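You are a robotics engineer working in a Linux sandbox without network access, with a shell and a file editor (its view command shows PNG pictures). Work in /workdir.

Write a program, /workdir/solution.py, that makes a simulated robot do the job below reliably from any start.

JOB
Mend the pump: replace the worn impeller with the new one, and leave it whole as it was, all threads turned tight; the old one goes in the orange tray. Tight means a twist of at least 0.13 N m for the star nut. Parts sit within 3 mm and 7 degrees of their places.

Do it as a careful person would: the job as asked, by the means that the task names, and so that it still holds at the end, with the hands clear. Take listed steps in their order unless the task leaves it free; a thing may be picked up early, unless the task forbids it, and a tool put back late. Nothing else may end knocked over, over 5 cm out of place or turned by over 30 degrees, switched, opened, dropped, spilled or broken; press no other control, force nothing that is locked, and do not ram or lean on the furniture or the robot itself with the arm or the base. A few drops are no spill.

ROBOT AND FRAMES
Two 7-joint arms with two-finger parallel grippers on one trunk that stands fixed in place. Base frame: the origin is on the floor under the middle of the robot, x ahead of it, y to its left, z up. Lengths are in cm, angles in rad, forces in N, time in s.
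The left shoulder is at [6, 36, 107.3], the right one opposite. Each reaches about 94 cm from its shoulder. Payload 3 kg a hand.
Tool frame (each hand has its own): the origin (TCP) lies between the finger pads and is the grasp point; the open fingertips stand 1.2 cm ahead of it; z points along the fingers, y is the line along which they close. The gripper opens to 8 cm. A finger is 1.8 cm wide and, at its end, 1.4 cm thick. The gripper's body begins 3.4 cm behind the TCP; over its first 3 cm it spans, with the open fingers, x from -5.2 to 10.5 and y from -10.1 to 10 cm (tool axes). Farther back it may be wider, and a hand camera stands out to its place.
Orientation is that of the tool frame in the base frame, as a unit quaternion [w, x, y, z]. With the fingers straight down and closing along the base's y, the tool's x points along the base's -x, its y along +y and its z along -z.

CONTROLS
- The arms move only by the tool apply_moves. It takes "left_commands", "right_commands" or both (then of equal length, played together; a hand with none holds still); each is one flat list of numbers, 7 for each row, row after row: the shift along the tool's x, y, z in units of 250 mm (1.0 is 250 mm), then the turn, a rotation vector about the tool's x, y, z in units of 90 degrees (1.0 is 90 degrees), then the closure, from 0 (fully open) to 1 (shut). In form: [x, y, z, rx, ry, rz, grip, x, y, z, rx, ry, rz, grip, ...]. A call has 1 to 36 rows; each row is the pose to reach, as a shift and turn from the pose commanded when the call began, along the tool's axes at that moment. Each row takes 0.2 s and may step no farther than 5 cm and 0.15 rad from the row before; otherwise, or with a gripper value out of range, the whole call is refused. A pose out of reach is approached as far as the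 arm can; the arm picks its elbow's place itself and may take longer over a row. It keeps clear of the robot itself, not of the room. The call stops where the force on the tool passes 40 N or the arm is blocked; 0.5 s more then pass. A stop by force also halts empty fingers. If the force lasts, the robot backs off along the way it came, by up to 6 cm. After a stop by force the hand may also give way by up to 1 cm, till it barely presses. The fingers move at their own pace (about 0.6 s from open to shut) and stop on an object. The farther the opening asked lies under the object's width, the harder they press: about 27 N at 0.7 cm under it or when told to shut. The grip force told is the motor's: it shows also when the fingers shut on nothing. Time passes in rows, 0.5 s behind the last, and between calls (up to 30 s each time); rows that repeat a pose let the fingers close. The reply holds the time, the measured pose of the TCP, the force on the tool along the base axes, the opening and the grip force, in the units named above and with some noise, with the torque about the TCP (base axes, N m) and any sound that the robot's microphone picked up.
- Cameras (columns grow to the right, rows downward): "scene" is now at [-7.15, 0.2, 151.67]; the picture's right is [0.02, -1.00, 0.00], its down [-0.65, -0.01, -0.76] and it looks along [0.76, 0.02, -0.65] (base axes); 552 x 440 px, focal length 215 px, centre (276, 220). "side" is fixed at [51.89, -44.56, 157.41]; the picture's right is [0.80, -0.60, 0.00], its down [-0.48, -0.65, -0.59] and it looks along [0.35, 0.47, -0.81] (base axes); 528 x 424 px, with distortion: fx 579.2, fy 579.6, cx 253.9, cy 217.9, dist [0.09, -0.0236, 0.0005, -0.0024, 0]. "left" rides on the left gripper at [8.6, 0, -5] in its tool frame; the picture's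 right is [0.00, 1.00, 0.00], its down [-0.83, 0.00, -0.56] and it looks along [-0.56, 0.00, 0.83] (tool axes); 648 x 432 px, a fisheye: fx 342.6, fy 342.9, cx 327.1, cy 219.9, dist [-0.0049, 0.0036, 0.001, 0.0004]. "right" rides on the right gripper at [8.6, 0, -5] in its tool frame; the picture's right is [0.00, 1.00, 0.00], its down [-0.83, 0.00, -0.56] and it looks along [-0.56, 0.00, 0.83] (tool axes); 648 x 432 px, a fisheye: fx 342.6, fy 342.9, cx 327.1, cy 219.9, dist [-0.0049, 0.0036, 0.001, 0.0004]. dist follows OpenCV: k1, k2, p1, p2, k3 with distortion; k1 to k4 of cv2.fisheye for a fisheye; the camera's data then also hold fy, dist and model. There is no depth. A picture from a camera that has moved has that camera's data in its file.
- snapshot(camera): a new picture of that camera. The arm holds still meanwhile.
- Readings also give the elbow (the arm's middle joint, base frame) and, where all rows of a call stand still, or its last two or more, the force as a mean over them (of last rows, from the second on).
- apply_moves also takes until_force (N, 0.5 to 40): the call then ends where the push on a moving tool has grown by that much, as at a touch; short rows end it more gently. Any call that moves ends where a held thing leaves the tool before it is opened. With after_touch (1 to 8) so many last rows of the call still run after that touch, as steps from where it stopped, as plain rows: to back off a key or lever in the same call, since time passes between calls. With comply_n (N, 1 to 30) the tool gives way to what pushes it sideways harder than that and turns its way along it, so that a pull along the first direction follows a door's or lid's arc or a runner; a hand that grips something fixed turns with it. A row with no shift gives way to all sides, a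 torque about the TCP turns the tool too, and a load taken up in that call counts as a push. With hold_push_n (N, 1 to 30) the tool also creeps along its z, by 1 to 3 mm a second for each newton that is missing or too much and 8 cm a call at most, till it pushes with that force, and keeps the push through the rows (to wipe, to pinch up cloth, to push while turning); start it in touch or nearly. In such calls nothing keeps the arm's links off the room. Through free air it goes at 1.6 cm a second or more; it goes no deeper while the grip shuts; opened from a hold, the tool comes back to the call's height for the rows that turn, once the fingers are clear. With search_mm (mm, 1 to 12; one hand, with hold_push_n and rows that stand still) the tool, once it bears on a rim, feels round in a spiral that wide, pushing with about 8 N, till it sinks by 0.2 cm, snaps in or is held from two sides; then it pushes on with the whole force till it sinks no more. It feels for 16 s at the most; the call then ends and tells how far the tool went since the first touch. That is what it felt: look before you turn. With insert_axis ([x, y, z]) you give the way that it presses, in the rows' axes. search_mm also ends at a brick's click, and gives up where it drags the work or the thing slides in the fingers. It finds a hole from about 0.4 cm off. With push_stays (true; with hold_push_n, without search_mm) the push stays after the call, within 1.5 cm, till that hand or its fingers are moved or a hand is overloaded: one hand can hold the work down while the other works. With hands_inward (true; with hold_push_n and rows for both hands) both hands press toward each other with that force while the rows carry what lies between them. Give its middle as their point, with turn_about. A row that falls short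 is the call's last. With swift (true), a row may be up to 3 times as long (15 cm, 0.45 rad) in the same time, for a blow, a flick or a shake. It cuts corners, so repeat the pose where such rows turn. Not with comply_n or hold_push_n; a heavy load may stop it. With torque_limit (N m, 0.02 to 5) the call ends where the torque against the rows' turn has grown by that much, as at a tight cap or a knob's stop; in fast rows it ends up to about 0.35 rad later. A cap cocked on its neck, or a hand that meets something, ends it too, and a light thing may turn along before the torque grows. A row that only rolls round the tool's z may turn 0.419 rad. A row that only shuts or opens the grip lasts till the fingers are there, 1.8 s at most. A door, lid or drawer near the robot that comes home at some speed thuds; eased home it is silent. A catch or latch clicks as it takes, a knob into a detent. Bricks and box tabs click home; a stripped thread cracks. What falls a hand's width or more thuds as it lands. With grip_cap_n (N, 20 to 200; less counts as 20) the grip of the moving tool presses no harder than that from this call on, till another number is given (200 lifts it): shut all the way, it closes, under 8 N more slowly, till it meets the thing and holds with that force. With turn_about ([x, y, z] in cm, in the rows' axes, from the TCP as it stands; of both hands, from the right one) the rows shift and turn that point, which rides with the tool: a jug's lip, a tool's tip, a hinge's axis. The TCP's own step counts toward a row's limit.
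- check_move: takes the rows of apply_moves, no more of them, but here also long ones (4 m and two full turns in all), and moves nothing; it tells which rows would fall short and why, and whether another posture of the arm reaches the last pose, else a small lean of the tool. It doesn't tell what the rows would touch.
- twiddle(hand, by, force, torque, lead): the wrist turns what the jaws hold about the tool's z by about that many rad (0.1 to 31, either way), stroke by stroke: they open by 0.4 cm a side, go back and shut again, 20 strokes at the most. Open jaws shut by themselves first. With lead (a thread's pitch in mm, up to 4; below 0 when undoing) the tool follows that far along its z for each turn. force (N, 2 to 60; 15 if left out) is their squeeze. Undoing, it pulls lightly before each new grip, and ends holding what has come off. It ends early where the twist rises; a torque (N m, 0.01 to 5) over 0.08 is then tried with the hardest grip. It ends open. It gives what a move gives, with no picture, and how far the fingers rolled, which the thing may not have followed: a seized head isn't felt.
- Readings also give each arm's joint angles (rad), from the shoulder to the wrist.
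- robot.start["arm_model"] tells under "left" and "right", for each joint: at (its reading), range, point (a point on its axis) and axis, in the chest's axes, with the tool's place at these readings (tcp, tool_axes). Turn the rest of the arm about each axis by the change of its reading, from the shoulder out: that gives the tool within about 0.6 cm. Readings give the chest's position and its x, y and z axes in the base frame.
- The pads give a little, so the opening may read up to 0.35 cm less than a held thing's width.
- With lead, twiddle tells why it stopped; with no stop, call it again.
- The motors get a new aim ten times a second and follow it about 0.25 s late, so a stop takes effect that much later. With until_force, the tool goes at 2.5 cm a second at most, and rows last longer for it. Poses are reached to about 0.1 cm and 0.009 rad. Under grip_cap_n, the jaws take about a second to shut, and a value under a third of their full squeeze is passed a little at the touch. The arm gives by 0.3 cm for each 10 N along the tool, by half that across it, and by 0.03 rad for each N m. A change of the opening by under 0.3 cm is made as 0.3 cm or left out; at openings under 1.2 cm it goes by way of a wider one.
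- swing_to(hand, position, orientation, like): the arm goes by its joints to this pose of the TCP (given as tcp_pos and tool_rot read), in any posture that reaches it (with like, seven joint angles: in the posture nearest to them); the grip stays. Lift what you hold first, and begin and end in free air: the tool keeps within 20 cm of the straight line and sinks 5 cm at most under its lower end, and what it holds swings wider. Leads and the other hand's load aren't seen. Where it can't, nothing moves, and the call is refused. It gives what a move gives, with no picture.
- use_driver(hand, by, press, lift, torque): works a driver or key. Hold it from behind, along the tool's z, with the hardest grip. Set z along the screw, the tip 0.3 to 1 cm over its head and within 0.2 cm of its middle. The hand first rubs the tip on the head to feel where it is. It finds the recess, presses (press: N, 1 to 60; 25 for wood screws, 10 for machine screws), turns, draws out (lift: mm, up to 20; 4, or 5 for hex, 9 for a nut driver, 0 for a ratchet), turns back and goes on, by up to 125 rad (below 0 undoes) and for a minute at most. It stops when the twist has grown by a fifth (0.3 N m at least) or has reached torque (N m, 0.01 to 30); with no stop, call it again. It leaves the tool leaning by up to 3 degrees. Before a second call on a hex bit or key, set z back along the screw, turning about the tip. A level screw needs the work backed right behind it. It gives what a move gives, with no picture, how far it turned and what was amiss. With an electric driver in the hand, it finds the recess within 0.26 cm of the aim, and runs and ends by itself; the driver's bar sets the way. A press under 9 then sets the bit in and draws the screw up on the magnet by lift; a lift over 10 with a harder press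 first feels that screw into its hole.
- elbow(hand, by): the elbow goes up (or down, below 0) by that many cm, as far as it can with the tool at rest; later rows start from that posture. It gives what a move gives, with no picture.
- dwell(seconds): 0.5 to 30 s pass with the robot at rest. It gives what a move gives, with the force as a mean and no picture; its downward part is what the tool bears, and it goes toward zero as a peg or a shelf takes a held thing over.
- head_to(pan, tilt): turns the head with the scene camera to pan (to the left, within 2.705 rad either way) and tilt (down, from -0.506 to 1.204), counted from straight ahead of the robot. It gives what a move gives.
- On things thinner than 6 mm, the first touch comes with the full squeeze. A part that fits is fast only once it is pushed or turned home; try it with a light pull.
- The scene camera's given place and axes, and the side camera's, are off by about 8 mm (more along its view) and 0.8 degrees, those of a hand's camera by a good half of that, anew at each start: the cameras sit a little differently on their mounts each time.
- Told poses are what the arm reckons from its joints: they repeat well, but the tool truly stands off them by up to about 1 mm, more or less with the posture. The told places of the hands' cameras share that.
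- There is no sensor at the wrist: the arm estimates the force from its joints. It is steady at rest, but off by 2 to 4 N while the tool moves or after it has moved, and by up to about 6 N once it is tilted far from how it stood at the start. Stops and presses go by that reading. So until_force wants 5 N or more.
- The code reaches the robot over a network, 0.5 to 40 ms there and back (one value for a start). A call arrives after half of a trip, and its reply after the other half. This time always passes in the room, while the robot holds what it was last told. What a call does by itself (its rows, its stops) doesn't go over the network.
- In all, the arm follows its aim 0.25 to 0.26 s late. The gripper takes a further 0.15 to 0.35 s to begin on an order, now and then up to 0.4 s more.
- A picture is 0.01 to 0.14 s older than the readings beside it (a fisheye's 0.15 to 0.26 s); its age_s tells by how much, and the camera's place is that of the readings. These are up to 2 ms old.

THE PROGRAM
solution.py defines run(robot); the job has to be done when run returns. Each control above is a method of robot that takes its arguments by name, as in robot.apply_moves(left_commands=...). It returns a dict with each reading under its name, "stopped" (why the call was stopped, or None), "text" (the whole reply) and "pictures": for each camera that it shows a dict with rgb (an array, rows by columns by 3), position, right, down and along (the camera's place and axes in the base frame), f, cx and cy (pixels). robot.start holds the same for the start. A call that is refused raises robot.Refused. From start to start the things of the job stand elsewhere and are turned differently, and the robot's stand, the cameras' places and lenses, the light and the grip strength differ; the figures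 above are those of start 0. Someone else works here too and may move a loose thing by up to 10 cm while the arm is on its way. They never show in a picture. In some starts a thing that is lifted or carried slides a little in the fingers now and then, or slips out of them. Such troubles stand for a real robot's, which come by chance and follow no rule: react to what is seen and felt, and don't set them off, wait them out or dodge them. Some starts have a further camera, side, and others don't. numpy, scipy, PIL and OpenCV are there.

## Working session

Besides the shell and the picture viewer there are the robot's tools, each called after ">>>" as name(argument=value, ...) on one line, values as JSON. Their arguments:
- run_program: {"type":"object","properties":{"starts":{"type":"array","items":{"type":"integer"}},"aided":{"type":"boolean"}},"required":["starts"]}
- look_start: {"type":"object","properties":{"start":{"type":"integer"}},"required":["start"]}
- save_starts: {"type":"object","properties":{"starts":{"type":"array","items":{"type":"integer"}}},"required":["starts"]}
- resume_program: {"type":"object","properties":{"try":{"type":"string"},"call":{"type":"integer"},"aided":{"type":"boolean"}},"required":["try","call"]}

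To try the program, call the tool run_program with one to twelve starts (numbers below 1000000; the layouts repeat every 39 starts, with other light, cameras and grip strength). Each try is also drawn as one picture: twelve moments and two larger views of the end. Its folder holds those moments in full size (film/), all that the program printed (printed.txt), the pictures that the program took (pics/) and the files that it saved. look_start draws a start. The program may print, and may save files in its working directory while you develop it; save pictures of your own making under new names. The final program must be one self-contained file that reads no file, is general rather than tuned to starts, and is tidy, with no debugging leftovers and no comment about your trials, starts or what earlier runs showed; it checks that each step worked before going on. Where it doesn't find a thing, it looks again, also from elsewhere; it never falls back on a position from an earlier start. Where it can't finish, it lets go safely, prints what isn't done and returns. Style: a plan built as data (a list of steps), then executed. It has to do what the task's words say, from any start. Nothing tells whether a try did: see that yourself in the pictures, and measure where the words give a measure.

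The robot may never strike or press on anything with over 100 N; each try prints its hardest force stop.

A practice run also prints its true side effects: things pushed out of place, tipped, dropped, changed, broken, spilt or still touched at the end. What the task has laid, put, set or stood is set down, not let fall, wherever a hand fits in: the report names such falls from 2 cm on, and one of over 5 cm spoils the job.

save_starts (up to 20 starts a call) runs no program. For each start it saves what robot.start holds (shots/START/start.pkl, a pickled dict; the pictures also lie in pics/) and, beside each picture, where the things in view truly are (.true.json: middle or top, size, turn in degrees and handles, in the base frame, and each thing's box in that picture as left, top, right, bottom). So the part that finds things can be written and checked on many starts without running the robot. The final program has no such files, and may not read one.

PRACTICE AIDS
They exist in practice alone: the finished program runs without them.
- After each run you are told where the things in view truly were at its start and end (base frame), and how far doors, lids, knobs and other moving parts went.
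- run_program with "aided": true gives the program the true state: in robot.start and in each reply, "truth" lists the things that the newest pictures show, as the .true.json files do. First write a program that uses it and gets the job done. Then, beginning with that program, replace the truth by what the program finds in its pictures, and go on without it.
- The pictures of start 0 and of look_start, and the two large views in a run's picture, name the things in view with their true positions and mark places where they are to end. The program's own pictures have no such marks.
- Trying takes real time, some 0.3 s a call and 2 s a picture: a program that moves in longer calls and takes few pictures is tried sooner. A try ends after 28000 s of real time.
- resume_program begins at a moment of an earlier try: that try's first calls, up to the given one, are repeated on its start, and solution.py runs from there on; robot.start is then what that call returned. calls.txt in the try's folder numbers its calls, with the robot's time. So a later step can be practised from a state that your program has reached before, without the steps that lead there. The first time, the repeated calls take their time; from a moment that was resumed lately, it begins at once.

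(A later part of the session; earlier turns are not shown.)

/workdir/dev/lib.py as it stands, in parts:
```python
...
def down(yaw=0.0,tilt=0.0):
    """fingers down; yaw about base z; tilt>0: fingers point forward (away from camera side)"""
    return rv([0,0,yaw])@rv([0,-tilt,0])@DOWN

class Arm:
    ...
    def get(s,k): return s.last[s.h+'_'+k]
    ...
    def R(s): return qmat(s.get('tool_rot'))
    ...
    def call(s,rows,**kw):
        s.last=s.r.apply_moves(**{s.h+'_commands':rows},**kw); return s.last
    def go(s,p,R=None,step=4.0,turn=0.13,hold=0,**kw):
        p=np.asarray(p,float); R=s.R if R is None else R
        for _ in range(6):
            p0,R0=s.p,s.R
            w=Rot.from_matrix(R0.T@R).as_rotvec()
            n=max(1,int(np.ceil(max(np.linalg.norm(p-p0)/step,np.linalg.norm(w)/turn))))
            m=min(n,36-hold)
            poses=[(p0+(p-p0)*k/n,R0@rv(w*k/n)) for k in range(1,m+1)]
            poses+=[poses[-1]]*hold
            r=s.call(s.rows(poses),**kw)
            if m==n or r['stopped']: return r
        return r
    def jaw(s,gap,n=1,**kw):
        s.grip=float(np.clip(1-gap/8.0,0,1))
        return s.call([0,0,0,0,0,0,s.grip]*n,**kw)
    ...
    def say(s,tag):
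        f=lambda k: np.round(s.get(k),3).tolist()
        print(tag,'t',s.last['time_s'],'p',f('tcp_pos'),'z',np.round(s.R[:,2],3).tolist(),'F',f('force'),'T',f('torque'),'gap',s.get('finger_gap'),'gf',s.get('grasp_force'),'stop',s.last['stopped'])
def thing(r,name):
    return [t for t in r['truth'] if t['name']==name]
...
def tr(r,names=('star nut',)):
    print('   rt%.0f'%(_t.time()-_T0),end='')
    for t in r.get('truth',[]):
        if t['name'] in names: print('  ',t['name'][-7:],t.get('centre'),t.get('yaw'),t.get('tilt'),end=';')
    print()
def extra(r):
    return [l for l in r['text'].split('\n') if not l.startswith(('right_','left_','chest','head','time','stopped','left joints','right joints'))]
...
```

View /workdir/runs/010_start12/film.png

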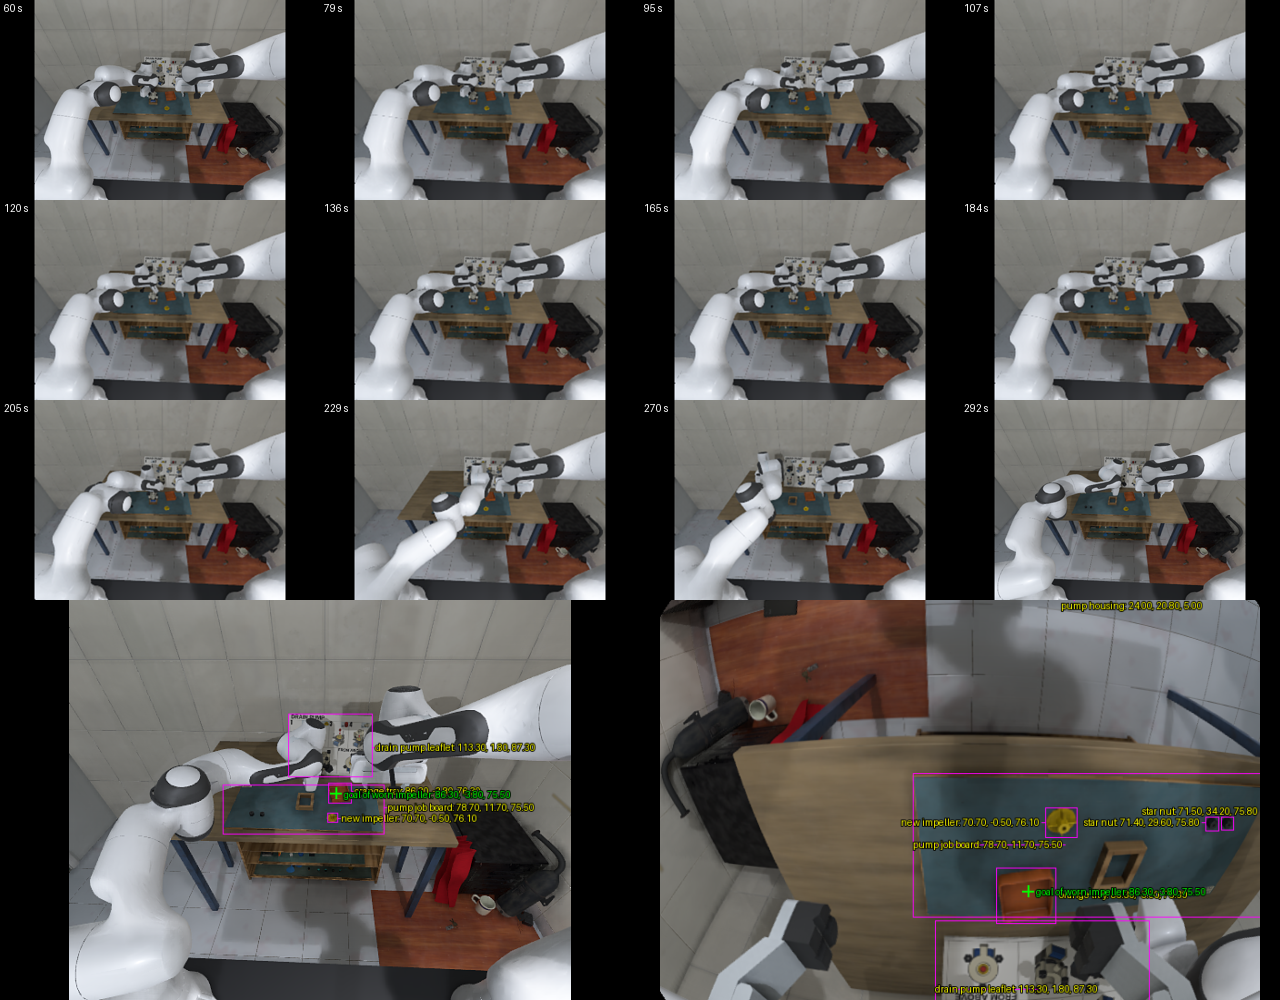

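```bash
cd /workdir; python3 - <<'E'
a=[l.split() for l in open('runs/009_start12/calls.txt')]; b=[l.split() for l in open('runs/010_start12/calls.txt')]
print(' | '.join(f"{x[0]} {x[1]} {y[1]} {x[3][:4]}{' '.join(y[4:])}" for x,y in zip(a,b)))
E
```

```text
1 3.8 3.8 appl | 2 4.7 4.7 appl | 3 5.8 5.8 appl | 4 5.9 5.9 snap | 5 10.0 10.0 appl | 6 10.7 10.7 appl | 7 11.5 11.5 appl | 8 12.2 12.2 appl | 9 18.7 18.7 appl | 10 19.5 19.5 appl | 11 26.0 26.0 appl | 12 26.7 26.7 appl | 13 27.4 27.4 appl | 14 38.5 38.5 appl | 15 39.2 39.2 appl | 16 49.8 49.8 appl | 17 60.5 60.5 appl | 18 71.4 71.4 appl | 19 72.2 72.2 appl | 20 79.5 79.5 appl | 21 81.8 81.8 appl | 22 82.8 82.8 appl | 23 83.7 83.7 appl | 24 84.8 84.8 appl | 25 86.9 86.9 appl | 26 88.3 88.3 appl | 27 89.8 89.9 appl | 28 90.8 91.0 appl | 29 91.9 92.2 appl | 30 93.6 94.0 appl | 31 94.8 95.1 appl | 32 94.8 95.1 snap | 33 96.7 97.0 appl | 34 96.7 97.1 snap | 35 96.8 97.1 snap | 36 98.7 99.2 appl | 37 99.7 100.2 appl | 38 99.7 100.2 snap | 39 105.6 106.5 appl | 40 111.4 112.2 appl | 41 112.2 113.0 appl | 42 119.7 120.5 appl | 43 127.6 128.0 appl | 44 128.4 128.8 appl | 45 136.2 136.3 appl | 46 145.4 145.5 appl | 47 146.2 146.3 appl | 48 155.6 156.1 appl | 49 165.0 164.7 appl | 50 165.7 165.4 appl | 51 174.6 174.7 appl | 52 183.6 184.1 appl | 53 184.3 184.8 appl | 54 193.6 193.9 appl | 55 202.7 203.2 appl | 56 204.4 204.9 appl | 57 205.5 206.0 appl | 58 206.5 207.0 appl | 59 206.5 207.0 snap | 60 207.6 208.3 appl | 61 209.6 210.4 appl | 62 210.9 211.7 appl | 63 212.1 213.1 appl | 64 213.2 214.1 appl | 65 214.3 215.2 appl | 66 216.3 217.1 appl | 67 217.4 218.3 appl | 68 218.6 219.4 appl | 69 218.6 219.4 snap | 70 230.0 224.4 appl | 71 240.5 228.2 appl | 72 241.2 229.4 appl | 73 251.8 231.4 appl | 74 262.3 232.3 appl | 75 263.0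 233.6 appl | 76 274.1 234.7 appl | 77 285.2 235.6 appl | 78 285.9 236.8 appl | 79 292.8 238.0 appl | 80 295.2 239.6 appl | 81 296.1 240.8 appl | 82 297.0 241.7 appl | 83 298.1 242.9 appl | 84 300.4 245.1 appl | 85 301.8 246.4 appl | 86 303.1 248.0 appl | 87 304.2 249.1 appl | 88 305.4 250.2 appl | 89 306.9 252.0 appl | 90 309.0 254.1 appl | 91 309.0 254.1 snap
```

```bash
cd /workdir; cat > dev/e6.py <<'E'
d=math.radians
def run(robot):
    L=Arm(robot,'left'); R=Arm(robot,'right')
    rec=[]
    def snap(tag):
        p=L.snap(); rec.append(dict(tag=tag,pic=p,p=L.p,R=L.R,gap=L.get('finger_gap'),truth=L.shot['truth'],q=L.get('joint angles')))
    h=thing(robot.start,'pump housing')[0]['centre']; c=np.array([h[0]+0.5,h[1]])
    R.go([45,-38,105],down(0)); L.last=R.last
    L.go([c[0]-5,c[1],106],down(0),hold=1); snap('over')
    for y in (50,-60,-170):
        L.go([c[0]-2,c[1]+1,89],down(d(y)),hold=1,turn=0.13 if y==50 else 0.41); snap('y%d'%y); L.say('v'); print(L.get('joint angles'))
    L.grip=1-2.5/8
    L.go([c[0]-2,c[1]+1,89],down(d(-70)),turn=0.41)
    L.go([c[0],c[1],88],down(d(-70),d(25)),hold=1); snap('tilt')
    pickle.dump(rec,open('rec.pkl','wb'))
    print('rt',_t.time()-_T0, _T0)
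E
python3 - <<'E'
s=open('/workdir/dev/lib.py').read()
s=s.replace("""            n=max(1,int(np.ceil(max(np.linalg.norm(p-p0)/step,np.linalg.norm(w)/turn))))
""","""            if turn>0.15:
                w=np.array([0,0,w[2]]); p=p0
            n=max(1,int(np.ceil(max(np.linalg.norm(p-p0)/step,np.linalg.norm(w)/turn))))
""")
open('/workdir/dev/lib.py','w').write(s)
E
cat dev/lib.py dev/e6.py > solution.py
```

```text
(no output)
```

>>> run_program(starts=[3,5,17,38], aided=true)

```text
start 3: the program ran to its end; ended at 14 s after 12 calls; force stops 0; side effects: none; picture: runs/011_start3/film.png
truly, at the start (base frame, cm): new impeller middle [68.7, 10.6, 76.1], turned -138.0 degrees; pump housing middle [81.5, 11.0, 82.0], turned -90.0 degrees; impeller keeper middle [82.0, 11.0, 82.4], turned -90.0 degrees; star nut middle [86.2, 11.0, 83.1], turned -90.0 degrees; star nut middle [79.6, 14.4, 83.1], turned -90.0 degrees; star nut middle [79.6, 7.5, 83.1], turned -90.0 degrees; pump scrap top [85.8, -1.5, 75.5], turned -67.0 degrees
truly, at the end (base frame, cm): new impeller middle [68.7, 10.6, 76.1], turned -138.0 degrees; pump housing middle [81.5, 11.0, 82.0], turned -90.0 degrees; impeller keeper middle [82.0, 11.0, 82.4], turned -90.0 degrees; star nut middle [86.2, 11.0, 83.1], turned -90.0 degrees; star nut middle [79.6, 14.4, 83.1], turned -90.0 degrees; star nut middle [79.6, 7.5, 83.1], turned -90.0 degrees; pump scrap top [85.8, -1.5, 75.5], turned -67.0 degrees; drain pump motor middle [82.1, 11.0, 79.2], turned -90.0 degrees; pump job board middle [79.5, 11.0, 75.5], turned -90.0 degrees; orange tray middle [85.8, -1.5, 76.3], turned -67.0 degrees; drain pump leaflet middle [110.6, 2.6, 87.3], turned -90.0 degrees
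v t 7.1 p [80.01, 12.03, 88.97] z [0.004, -0.0, -1.0] F [-0.5, 0.0, 1.5] T [0.11, 0.05, 0.13] gap 7.99 gf 0.1 stop None
[0.309, 0.963, 0.009, 1.047, -0.009, 1.127, 1.196]
v t 8.9 p [80.03, 11.99, 88.97] z [0.001, 0.002, -1.0] F [0.2, -0.8, 0.0] T [0.17, 0.15, 0.11] gap 7.99 gf 0.0 stop None
[0.141, 0.991, 0.3, 1.033, -0.276, 1.152, -0.632]
v t 10.7 p [79.97, 11.94, 89.01] z [0.002, 0.004, -1.0] F [1.1, 0.1, 0.9] T [0.01, 0.2, 0.05] gap 7.99 gf 0.0 stop None
[0.005, 1.047, 0.56, 1.021, -0.52, 1.197, -2.454]
rt 24.03997564315796 1798190947.460379

start 5: the program ran to its end; ended at 14 s after 12 calls; force stops 0; side effects: none; picture: runs/011_start5/film.png
truly, at the start (base frame, cm): new impeller middle [68.6, 12.3, 76.1], turned -88.0 degrees; pump housing middle [81.5, 21.0, 82.0], turned -90.0 degrees; star nut middle [86.2, 21.0, 83.1], turned -90.0 degrees; star nut middle [79.6, 24.4, 83.1], turned -90.0 degrees; star nut middle [79.6, 17.6, 83.1], turned -90.0 degrees; pump scrap top [87.3, 6.3, 75.5], turned -127.0 degrees
truly, at the end (base frame, cm): new impeller middle [68.6, 12.3, 76.1], turned -88.0 degrees; pump housing middle [81.5, 21.0, 82.0], turned -90.0 degrees; star nut middle [86.2, 21.0, 83.1], turned -90.0 degrees; star nut middle [79.6, 24.4, 83.1], turned -90.0 degrees; star nut middle [79.6, 17.6, 83.1], turned -90.0 degrees; pump scrap top [87.3, 6.3, 75.5], turned -127.0 degrees; drain pump motor middle [82.1, 21.0, 79.2], turned -90.0 degrees; pump job board middle [79.5, 21.0, 75.5], turned -90.0 degrees; orange tray middle [87.3, 6.3, 76.3], turned -127.0 degrees; drain pump leaflet middle [108.7, 21.1, 87.3], turned -95.0 degrees
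v t 7.3 p [80.0, 21.96, 89.01] z [0.004, 0.002, -1.0] F [1.1, 0.6, 0.6] T [0.06, -0.09, 0.12] gap 8.01 gf 0.1 stop None
[0.211, 0.85, -0.033, 1.251, 0.026, 1.038, 1.045]
v t 9.1 p [80.08, 21.97, 89.09] z [-0.002, 0.001, -1.0] F [0.8, -0.7, -0.8] T [0.14, 0.12, 0.17] gap 8.01 gf 0.2 stop None
[-0.005, 0.876, 0.284, 1.234, -0.25, 1.066, -0.745]
v t 10.8 p [80.05, 22.04, 89.03] z [0.004, 0.004, -1.0] F [1.0, 0.0, -1.8] T [0.0, -0.01, 0.25] gap 8.01 gf 0.1 stop None
[-0.19, 0.942, 0.576, 1.229, -0.518, 1.112, -2.543]
rt 23.26888084411621 1798190946.885684

start 17: the program ran to its end; ended at 14 s after 12 calls; force stops 0; side effects: none; picture: runs/011_start17/film.png
truly, at the start (base frame, cm): new impeller middle [69.7, -8.3, 76.1], turned -131.0 degrees; pump housing middle [81.5, 11.0, 82.0], turned -90.0 degrees; impeller keeper middle [82.0, 11.0, 82.4], turned -90.0 degrees; star nut middle [86.2, 11.0, 83.1], turned -90.0 degrees; star nut middle [79.6, 14.4, 83.1], turned -90.0 degrees; star nut middle [79.6, 7.5, 83.1], turned -90.0 degrees; pump scrap top [87.7, 0.6, 75.5], turned -3.0 degrees; drain pump motor middle [82.1, 11.0, 79.2], turned -90.0 degrees; pump job board middle [79.5, 11.0, 75.5], turned -90.0 degrees; orange tray middle [87.7, 0.6, 76.3], turned -3.0 degrees
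truly, at the end (base frame, cm): new impeller middle [69.7, -8.3, 76.1], turned -131.0 degrees; pump housing middle [81.5, 11.0, 82.0], turned -90.0 degrees; impeller keeper middle [82.0, 11.0, 82.4], turned -90.0 degrees; star nut middle [86.2, 11.0, 83.1], turned -90.0 degrees; star nut middle [79.6, 14.4, 83.1], turned -90.0 degrees; star nut middle [79.6, 7.5, 83.1], turned -90.0 degrees; pump scrap top [87.7, 0.6, 75.5], turned -3.0 degrees; drain pump motor middle [82.1, 11.0, 79.2], turned -90.0 degrees; pump job board middle [79.5, 11.0, 75.5], turned -90.0 degrees; orange tray middle [87.7, 0.6, 76.3], turned -3.0 degrees; drain pump leaflet middle [111.0, -1.2, 87.3], turned -84.0 degrees
v t 7.3 p [80.0, 12.03, 89.01] z [0.004, 0.002, -1.0] F [0.1, -1.3, -0.8] T [0.11, -0.02, 0.01] gap 7.99 gf 0.1 stop None
[0.339, 0.963, -0.042, 1.047, 0.033, 1.129, 1.178]
v t 9.1 p [79.98, 12.04, 88.99] z [-0.0, -0.004, -1.0] F [-1.1, -2.0, -0.1] T [0.07, -0.19, -0.03] gap 7.99 gf 0.0 stop None
[0.162, 0.984, 0.26, 1.038, -0.232, 1.147, -0.648]
v t 10.9 p [79.96, 12.02, 89.01] z [0.002, 0.004, -1.0] F [-0.8, -0.7, -1.7] T [-0.03, -0.16, 0.06] gap 7.99 gf 0.1 stop None
[0.021, 1.035, 0.525, 1.028, -0.489, 1.187, -2.463]
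rt 24.708619832992554 1798190947.1820688

start 38: the program ran to its end; ended at 13 s after 12 calls; force stops 0; side effects: none; picture: runs/011_start38/film.png
truly, at the start (base frame, cm): new impeller middle [74.6, 11.4, 76.1], turned 148.0 degrees; pump housing middle [76.5, 21.0, 82.0], turned -90.0 degrees; impeller keeper middle [77.0, 21.0, 82.4], turned -90.0 degrees; star nut middle [81.2, 21.0, 83.1], turned -90.0 degrees; star nut middle [74.6, 24.4, 83.1], turned -90.0 degrees; star nut middle [74.6, 17.5, 83.1], turned -90.0 degrees; pump scrap top [81.5, 1.5, 75.5], turned -90.0 degrees; drain pump motor middle [77.1, 21.0, 79.2], turned -90.0 degrees; pump job board middle [74.5, 21.0, 75.5], turned -90.0 degrees; orange tray middle [81.5, 1.5, 76.3], turned -90.0 degrees
truly, at the end (base frame, cm): new impeller middle [74.6, 11.4, 76.1], turned 148.0 degrees; pump housing middle [76.5, 21.0, 82.0], turned -90.0 degrees; impeller keeper middle [77.0, 21.0, 82.4], turned -90.0 degrees; star nut middle [81.2, 21.0, 83.1], turned -90.0 degrees; star nut middle [74.6, 24.4, 83.1], turned -90.0 degrees; star nut middle [74.6, 17.5, 83.1], turned -90.0 degrees; pump scrap top [81.5, 1.5, 75.5], turned -90.0 degrees; drain pump motor middle [77.1, 21.0, 79.2], turned -90.0 degrees; pump job board middle [74.5, 21.0, 75.5], turned -90.0 degrees; orange tray middle [81.5, 1.5, 76.3], turned -90.0 degrees; drain pump leaflet middle [104.4, 23.9, 87.3], turned -96.0 degrees
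v t 6.5 p [75.02, 21.92, 88.94] z [0.007, -0.001, -1.0] F [0.5, -0.3, 0.6] T [-0.01, 0.03, 0.24] gap 7.99 gf 0.1 stop None
[0.223, 0.675, -0.026, 1.56, 0.019, 0.901, 1.066]
v t 8.3 p [75.03, 21.99, 88.96] z [0.001, 0.002, -1.0] F [0.1, 0.9, 1.3] T [-0.06, -0.13, 0.28] gap 7.99 gf 0.0 stop None
[-0.051, 0.703, 0.309, 1.548, -0.25, 0.927, -0.709]
v t 10.1 p [75.03, 21.95, 88.98] z [0.006, -0.001, -1.0] F [-0.4, -0.2, 0.4] T [-0.04, -0.06, 0.15] gap 7.99 gf 0.0 stop None
[-0.295, 0.789, 0.628, 1.538, -0.525, 0.981, -2.478]
rt 24.46017074584961 1798190946.883439
```

```bash
cd /workdir; ls runs/011_start3; cat > dev/e7.py <<'E'
d=math.radians
def strokes(L,sweep,nrow,n,G,O,**kw):
    ax=L.R.T@np.array([0,0,1.])
    if abs(ax[2])>0.995: ax=np.array([0,0,-1.])
    def row(a,g): return [0,0,0]+list(map(float,ax*a/(np.pi/2)))+[g]
    rows=[]
    for s in range(n):
        rows+=row(0,G)
        for k in range(1,nrow+1): rows+=row(sweep*k/nrow,G)
        rows+=row(sweep,O)
        for k in range(nrow-1,-1,-1): rows+=row(sweep*k/nrow,O)
    L.grip=O
    return L.call(rows,**kw)
def run(robot):
    L=Arm(robot,'left'); R=Arm(robot,'right')
    rec=[]
    def snap(tag,cam=None):
        p=L.snap(cam); rec.append(dict(tag=tag,pic=p,p=L.p,R=L.R,gap=L.get('finger_gap'),truth=L.shot['truth'],q=L.get('joint angles')))
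        pickle.dump(rec,open('rec.pkl','wb'))
    def park(xy,h,Rm,tag,up=90):
        L.go([L.p[0],L.p[1],up],step=2); L.go([xy[0],xy[1],up-2],Rm); L.go([xy[0],xy[1],75.1+h+0.6],Rm,hold=1)
        L.go([xy[0],xy[1],75.1+h-0.5],Rm,step=0.25,until_force=5); L.say('down'); snap(tag+' down'); L.jaw(L.get('finger_gap')+1.0); L.go(L.p+[0,0,4]); snap(tag+' parked'); L.go(L.p+[0,0,8])
    h=thing(robot.start,'pump housing')[0]['centre']; c=np.array([h[0]+0.5,h[1]])
    G=1-1.2/8; O=1-2.45/8
    R.go([45,-38,105],down(0)); L.last=R.last
    L.go([c[0]-5,c[1],106],down(0),hold=1); snap('over')
    for y in (30,-70,-170):
        L.go([c[0]-1,c[1]+0.5,89],down(d(y)),hold=1,turn=0.13 if y==30 else 0.41); snap('y%d'%y)
    N=('pump housing','drain pump motor','impeller keeper','worn impeller')
    for k,(ang,mid) in enumerate(((-125,-125),(125,-55),(0,0))):
        n=np.array([c[0]+4.2*math.cos(d(ang)),c[1]+4.2*math.sin(d(ang)),83.85])
        t=0; sw=95.9; kw={}
        if np.hypot(n[0]-6,n[1]-36)>78.5 and ang==0: t=d(22); mid=-15; sw=85; n[2]+=0.2; kw={'swift':True}
        L.grip=O; y0=d(mid-sw/2)
        L.go([n[0]-2,n[1],90],down(y0,t)); L.go(n+[0,0,2.5],down(y0,t),hold=1); snap('nut%d above'%k); L.go(n,down(y0,t),step=1,hold=1); L.say('at'); snap('nut%d at'%k)
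        done=0
        while done<2380:
            strokes(L,d(sw),4,3,G,O,**kw); done+=3*sw
            assert not L.last['stopped']
            L.go(n+[0,0,min(0.5,0.08*done/360)],down(y0,t))
        print(L.get('joint angles'))
        L.jaw(0); snap('nut%d held'%k); L.go(L.p+[0,0,1],step=0.5); L.say('pull'); snap('nut%d up'%k); assert L.get('force')[2]>-4
        park(c+[-11,18+4.5*k],1.45+(0.1 if t else 0),down(0,t),'nut%d'%k)
    L.grip=0.5
    L.go([c[0]-1,c[1],89],down(0),hold=1); snap('no nuts')
    L.go([c[0],c[1],86.5],down(0),hold=1); L.go([c[0],c[1],83.8],down(0),step=1,hold=1); L.say('at'); L.jaw(0); L.say('grip'); snap('housing held'); tr(L.shot,N)
    L.go(L.p+[0,0,1],step=0.25); L.say('up1'); tr(L.last,N)
    L.go(L.p+[0,0,4],step=0.5); L.say('up5'); snap('housing up'); tr(L.shot,N)
    park(c+[1,21],4.1,down(0),'housing')
    L.jaw(8)
    for y in (0,-80,-160):
        L.go([c[0]-0.5,c[1],88],down(d(y)),hold=1); snap('open%d'%y)
    L.go([c[0]-0.5,c[1],88],down(0))
    print(L.shot['truth'])
    def pull(name,z,tag):
        L.grip=1-2.4/8
        L.go([c[0],c[1],86],down(0),hold=1); L.go([c[0],c[1],z],down(0),step=1,hold=1); L.jaw(0); L.say('grip'); snap(tag+' held')
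        def lift():
            for i in range(4):
                L.go(L.p+[0,0,0.25],step=0.1); L.say('pull'); print(extra(L.last)); tr(L.last,N)
            m=thing(L.last,'drain pump motor')
            return m[0]['centre'][2]<79.35
        if lift(): return True
        snap(tag+' stuck')
        L.go([c[0],c[1],z],step=0.2); L.say('back')
        for a in (20,40,60,0,-20,-40,-60,0):
            L.go([c[0],c[1],z],down(d(a)),torque_limit=0.3); L.say('twist%d'%a); print(extra(L.last)); tr(L.last,N)
        return lift()
    if not pull('impeller keeper',83.15,'keeper'): return
    L.go(L.p+[0,0,1.5],step=0.5); snap('keeper up')
    park(c+[-11,13],1.45,down(0),'keeper')
    L.jaw(8); L.go([c[0]-0.5,c[1],87],down(0),hold=1); snap('no keeper')
    L.go([c[0]+3,c[1],88],down(0,d(20)),hold=1); snap('no keeper top')
    if not pull('worn impeller',81.9,'worn'): return
    L.go(L.p+[0,0,2.5],step=0.5); snap('worn up')
    park(c+[-3,13],2.2,down(0),'worn')
    L.jaw(8)
    for y in (0,-80,-160):
        L.go([c[0]-0.5,c[1],86.5],down(d(y)),hold=1); snap('bare%d'%y)
    L.go([c[0]-0.5,c[1],88],down(0))
    L.go([c[0]+3,c[1],88],down(0,d(20)),hold=1); snap('bare top')
    print(L.shot['truth'])
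E
cat dev/lib.py dev/e7.py > solution.py
```

```text
calls.txt
film
film.png
pics
printed.txt
rec.pkl
solution.py
```

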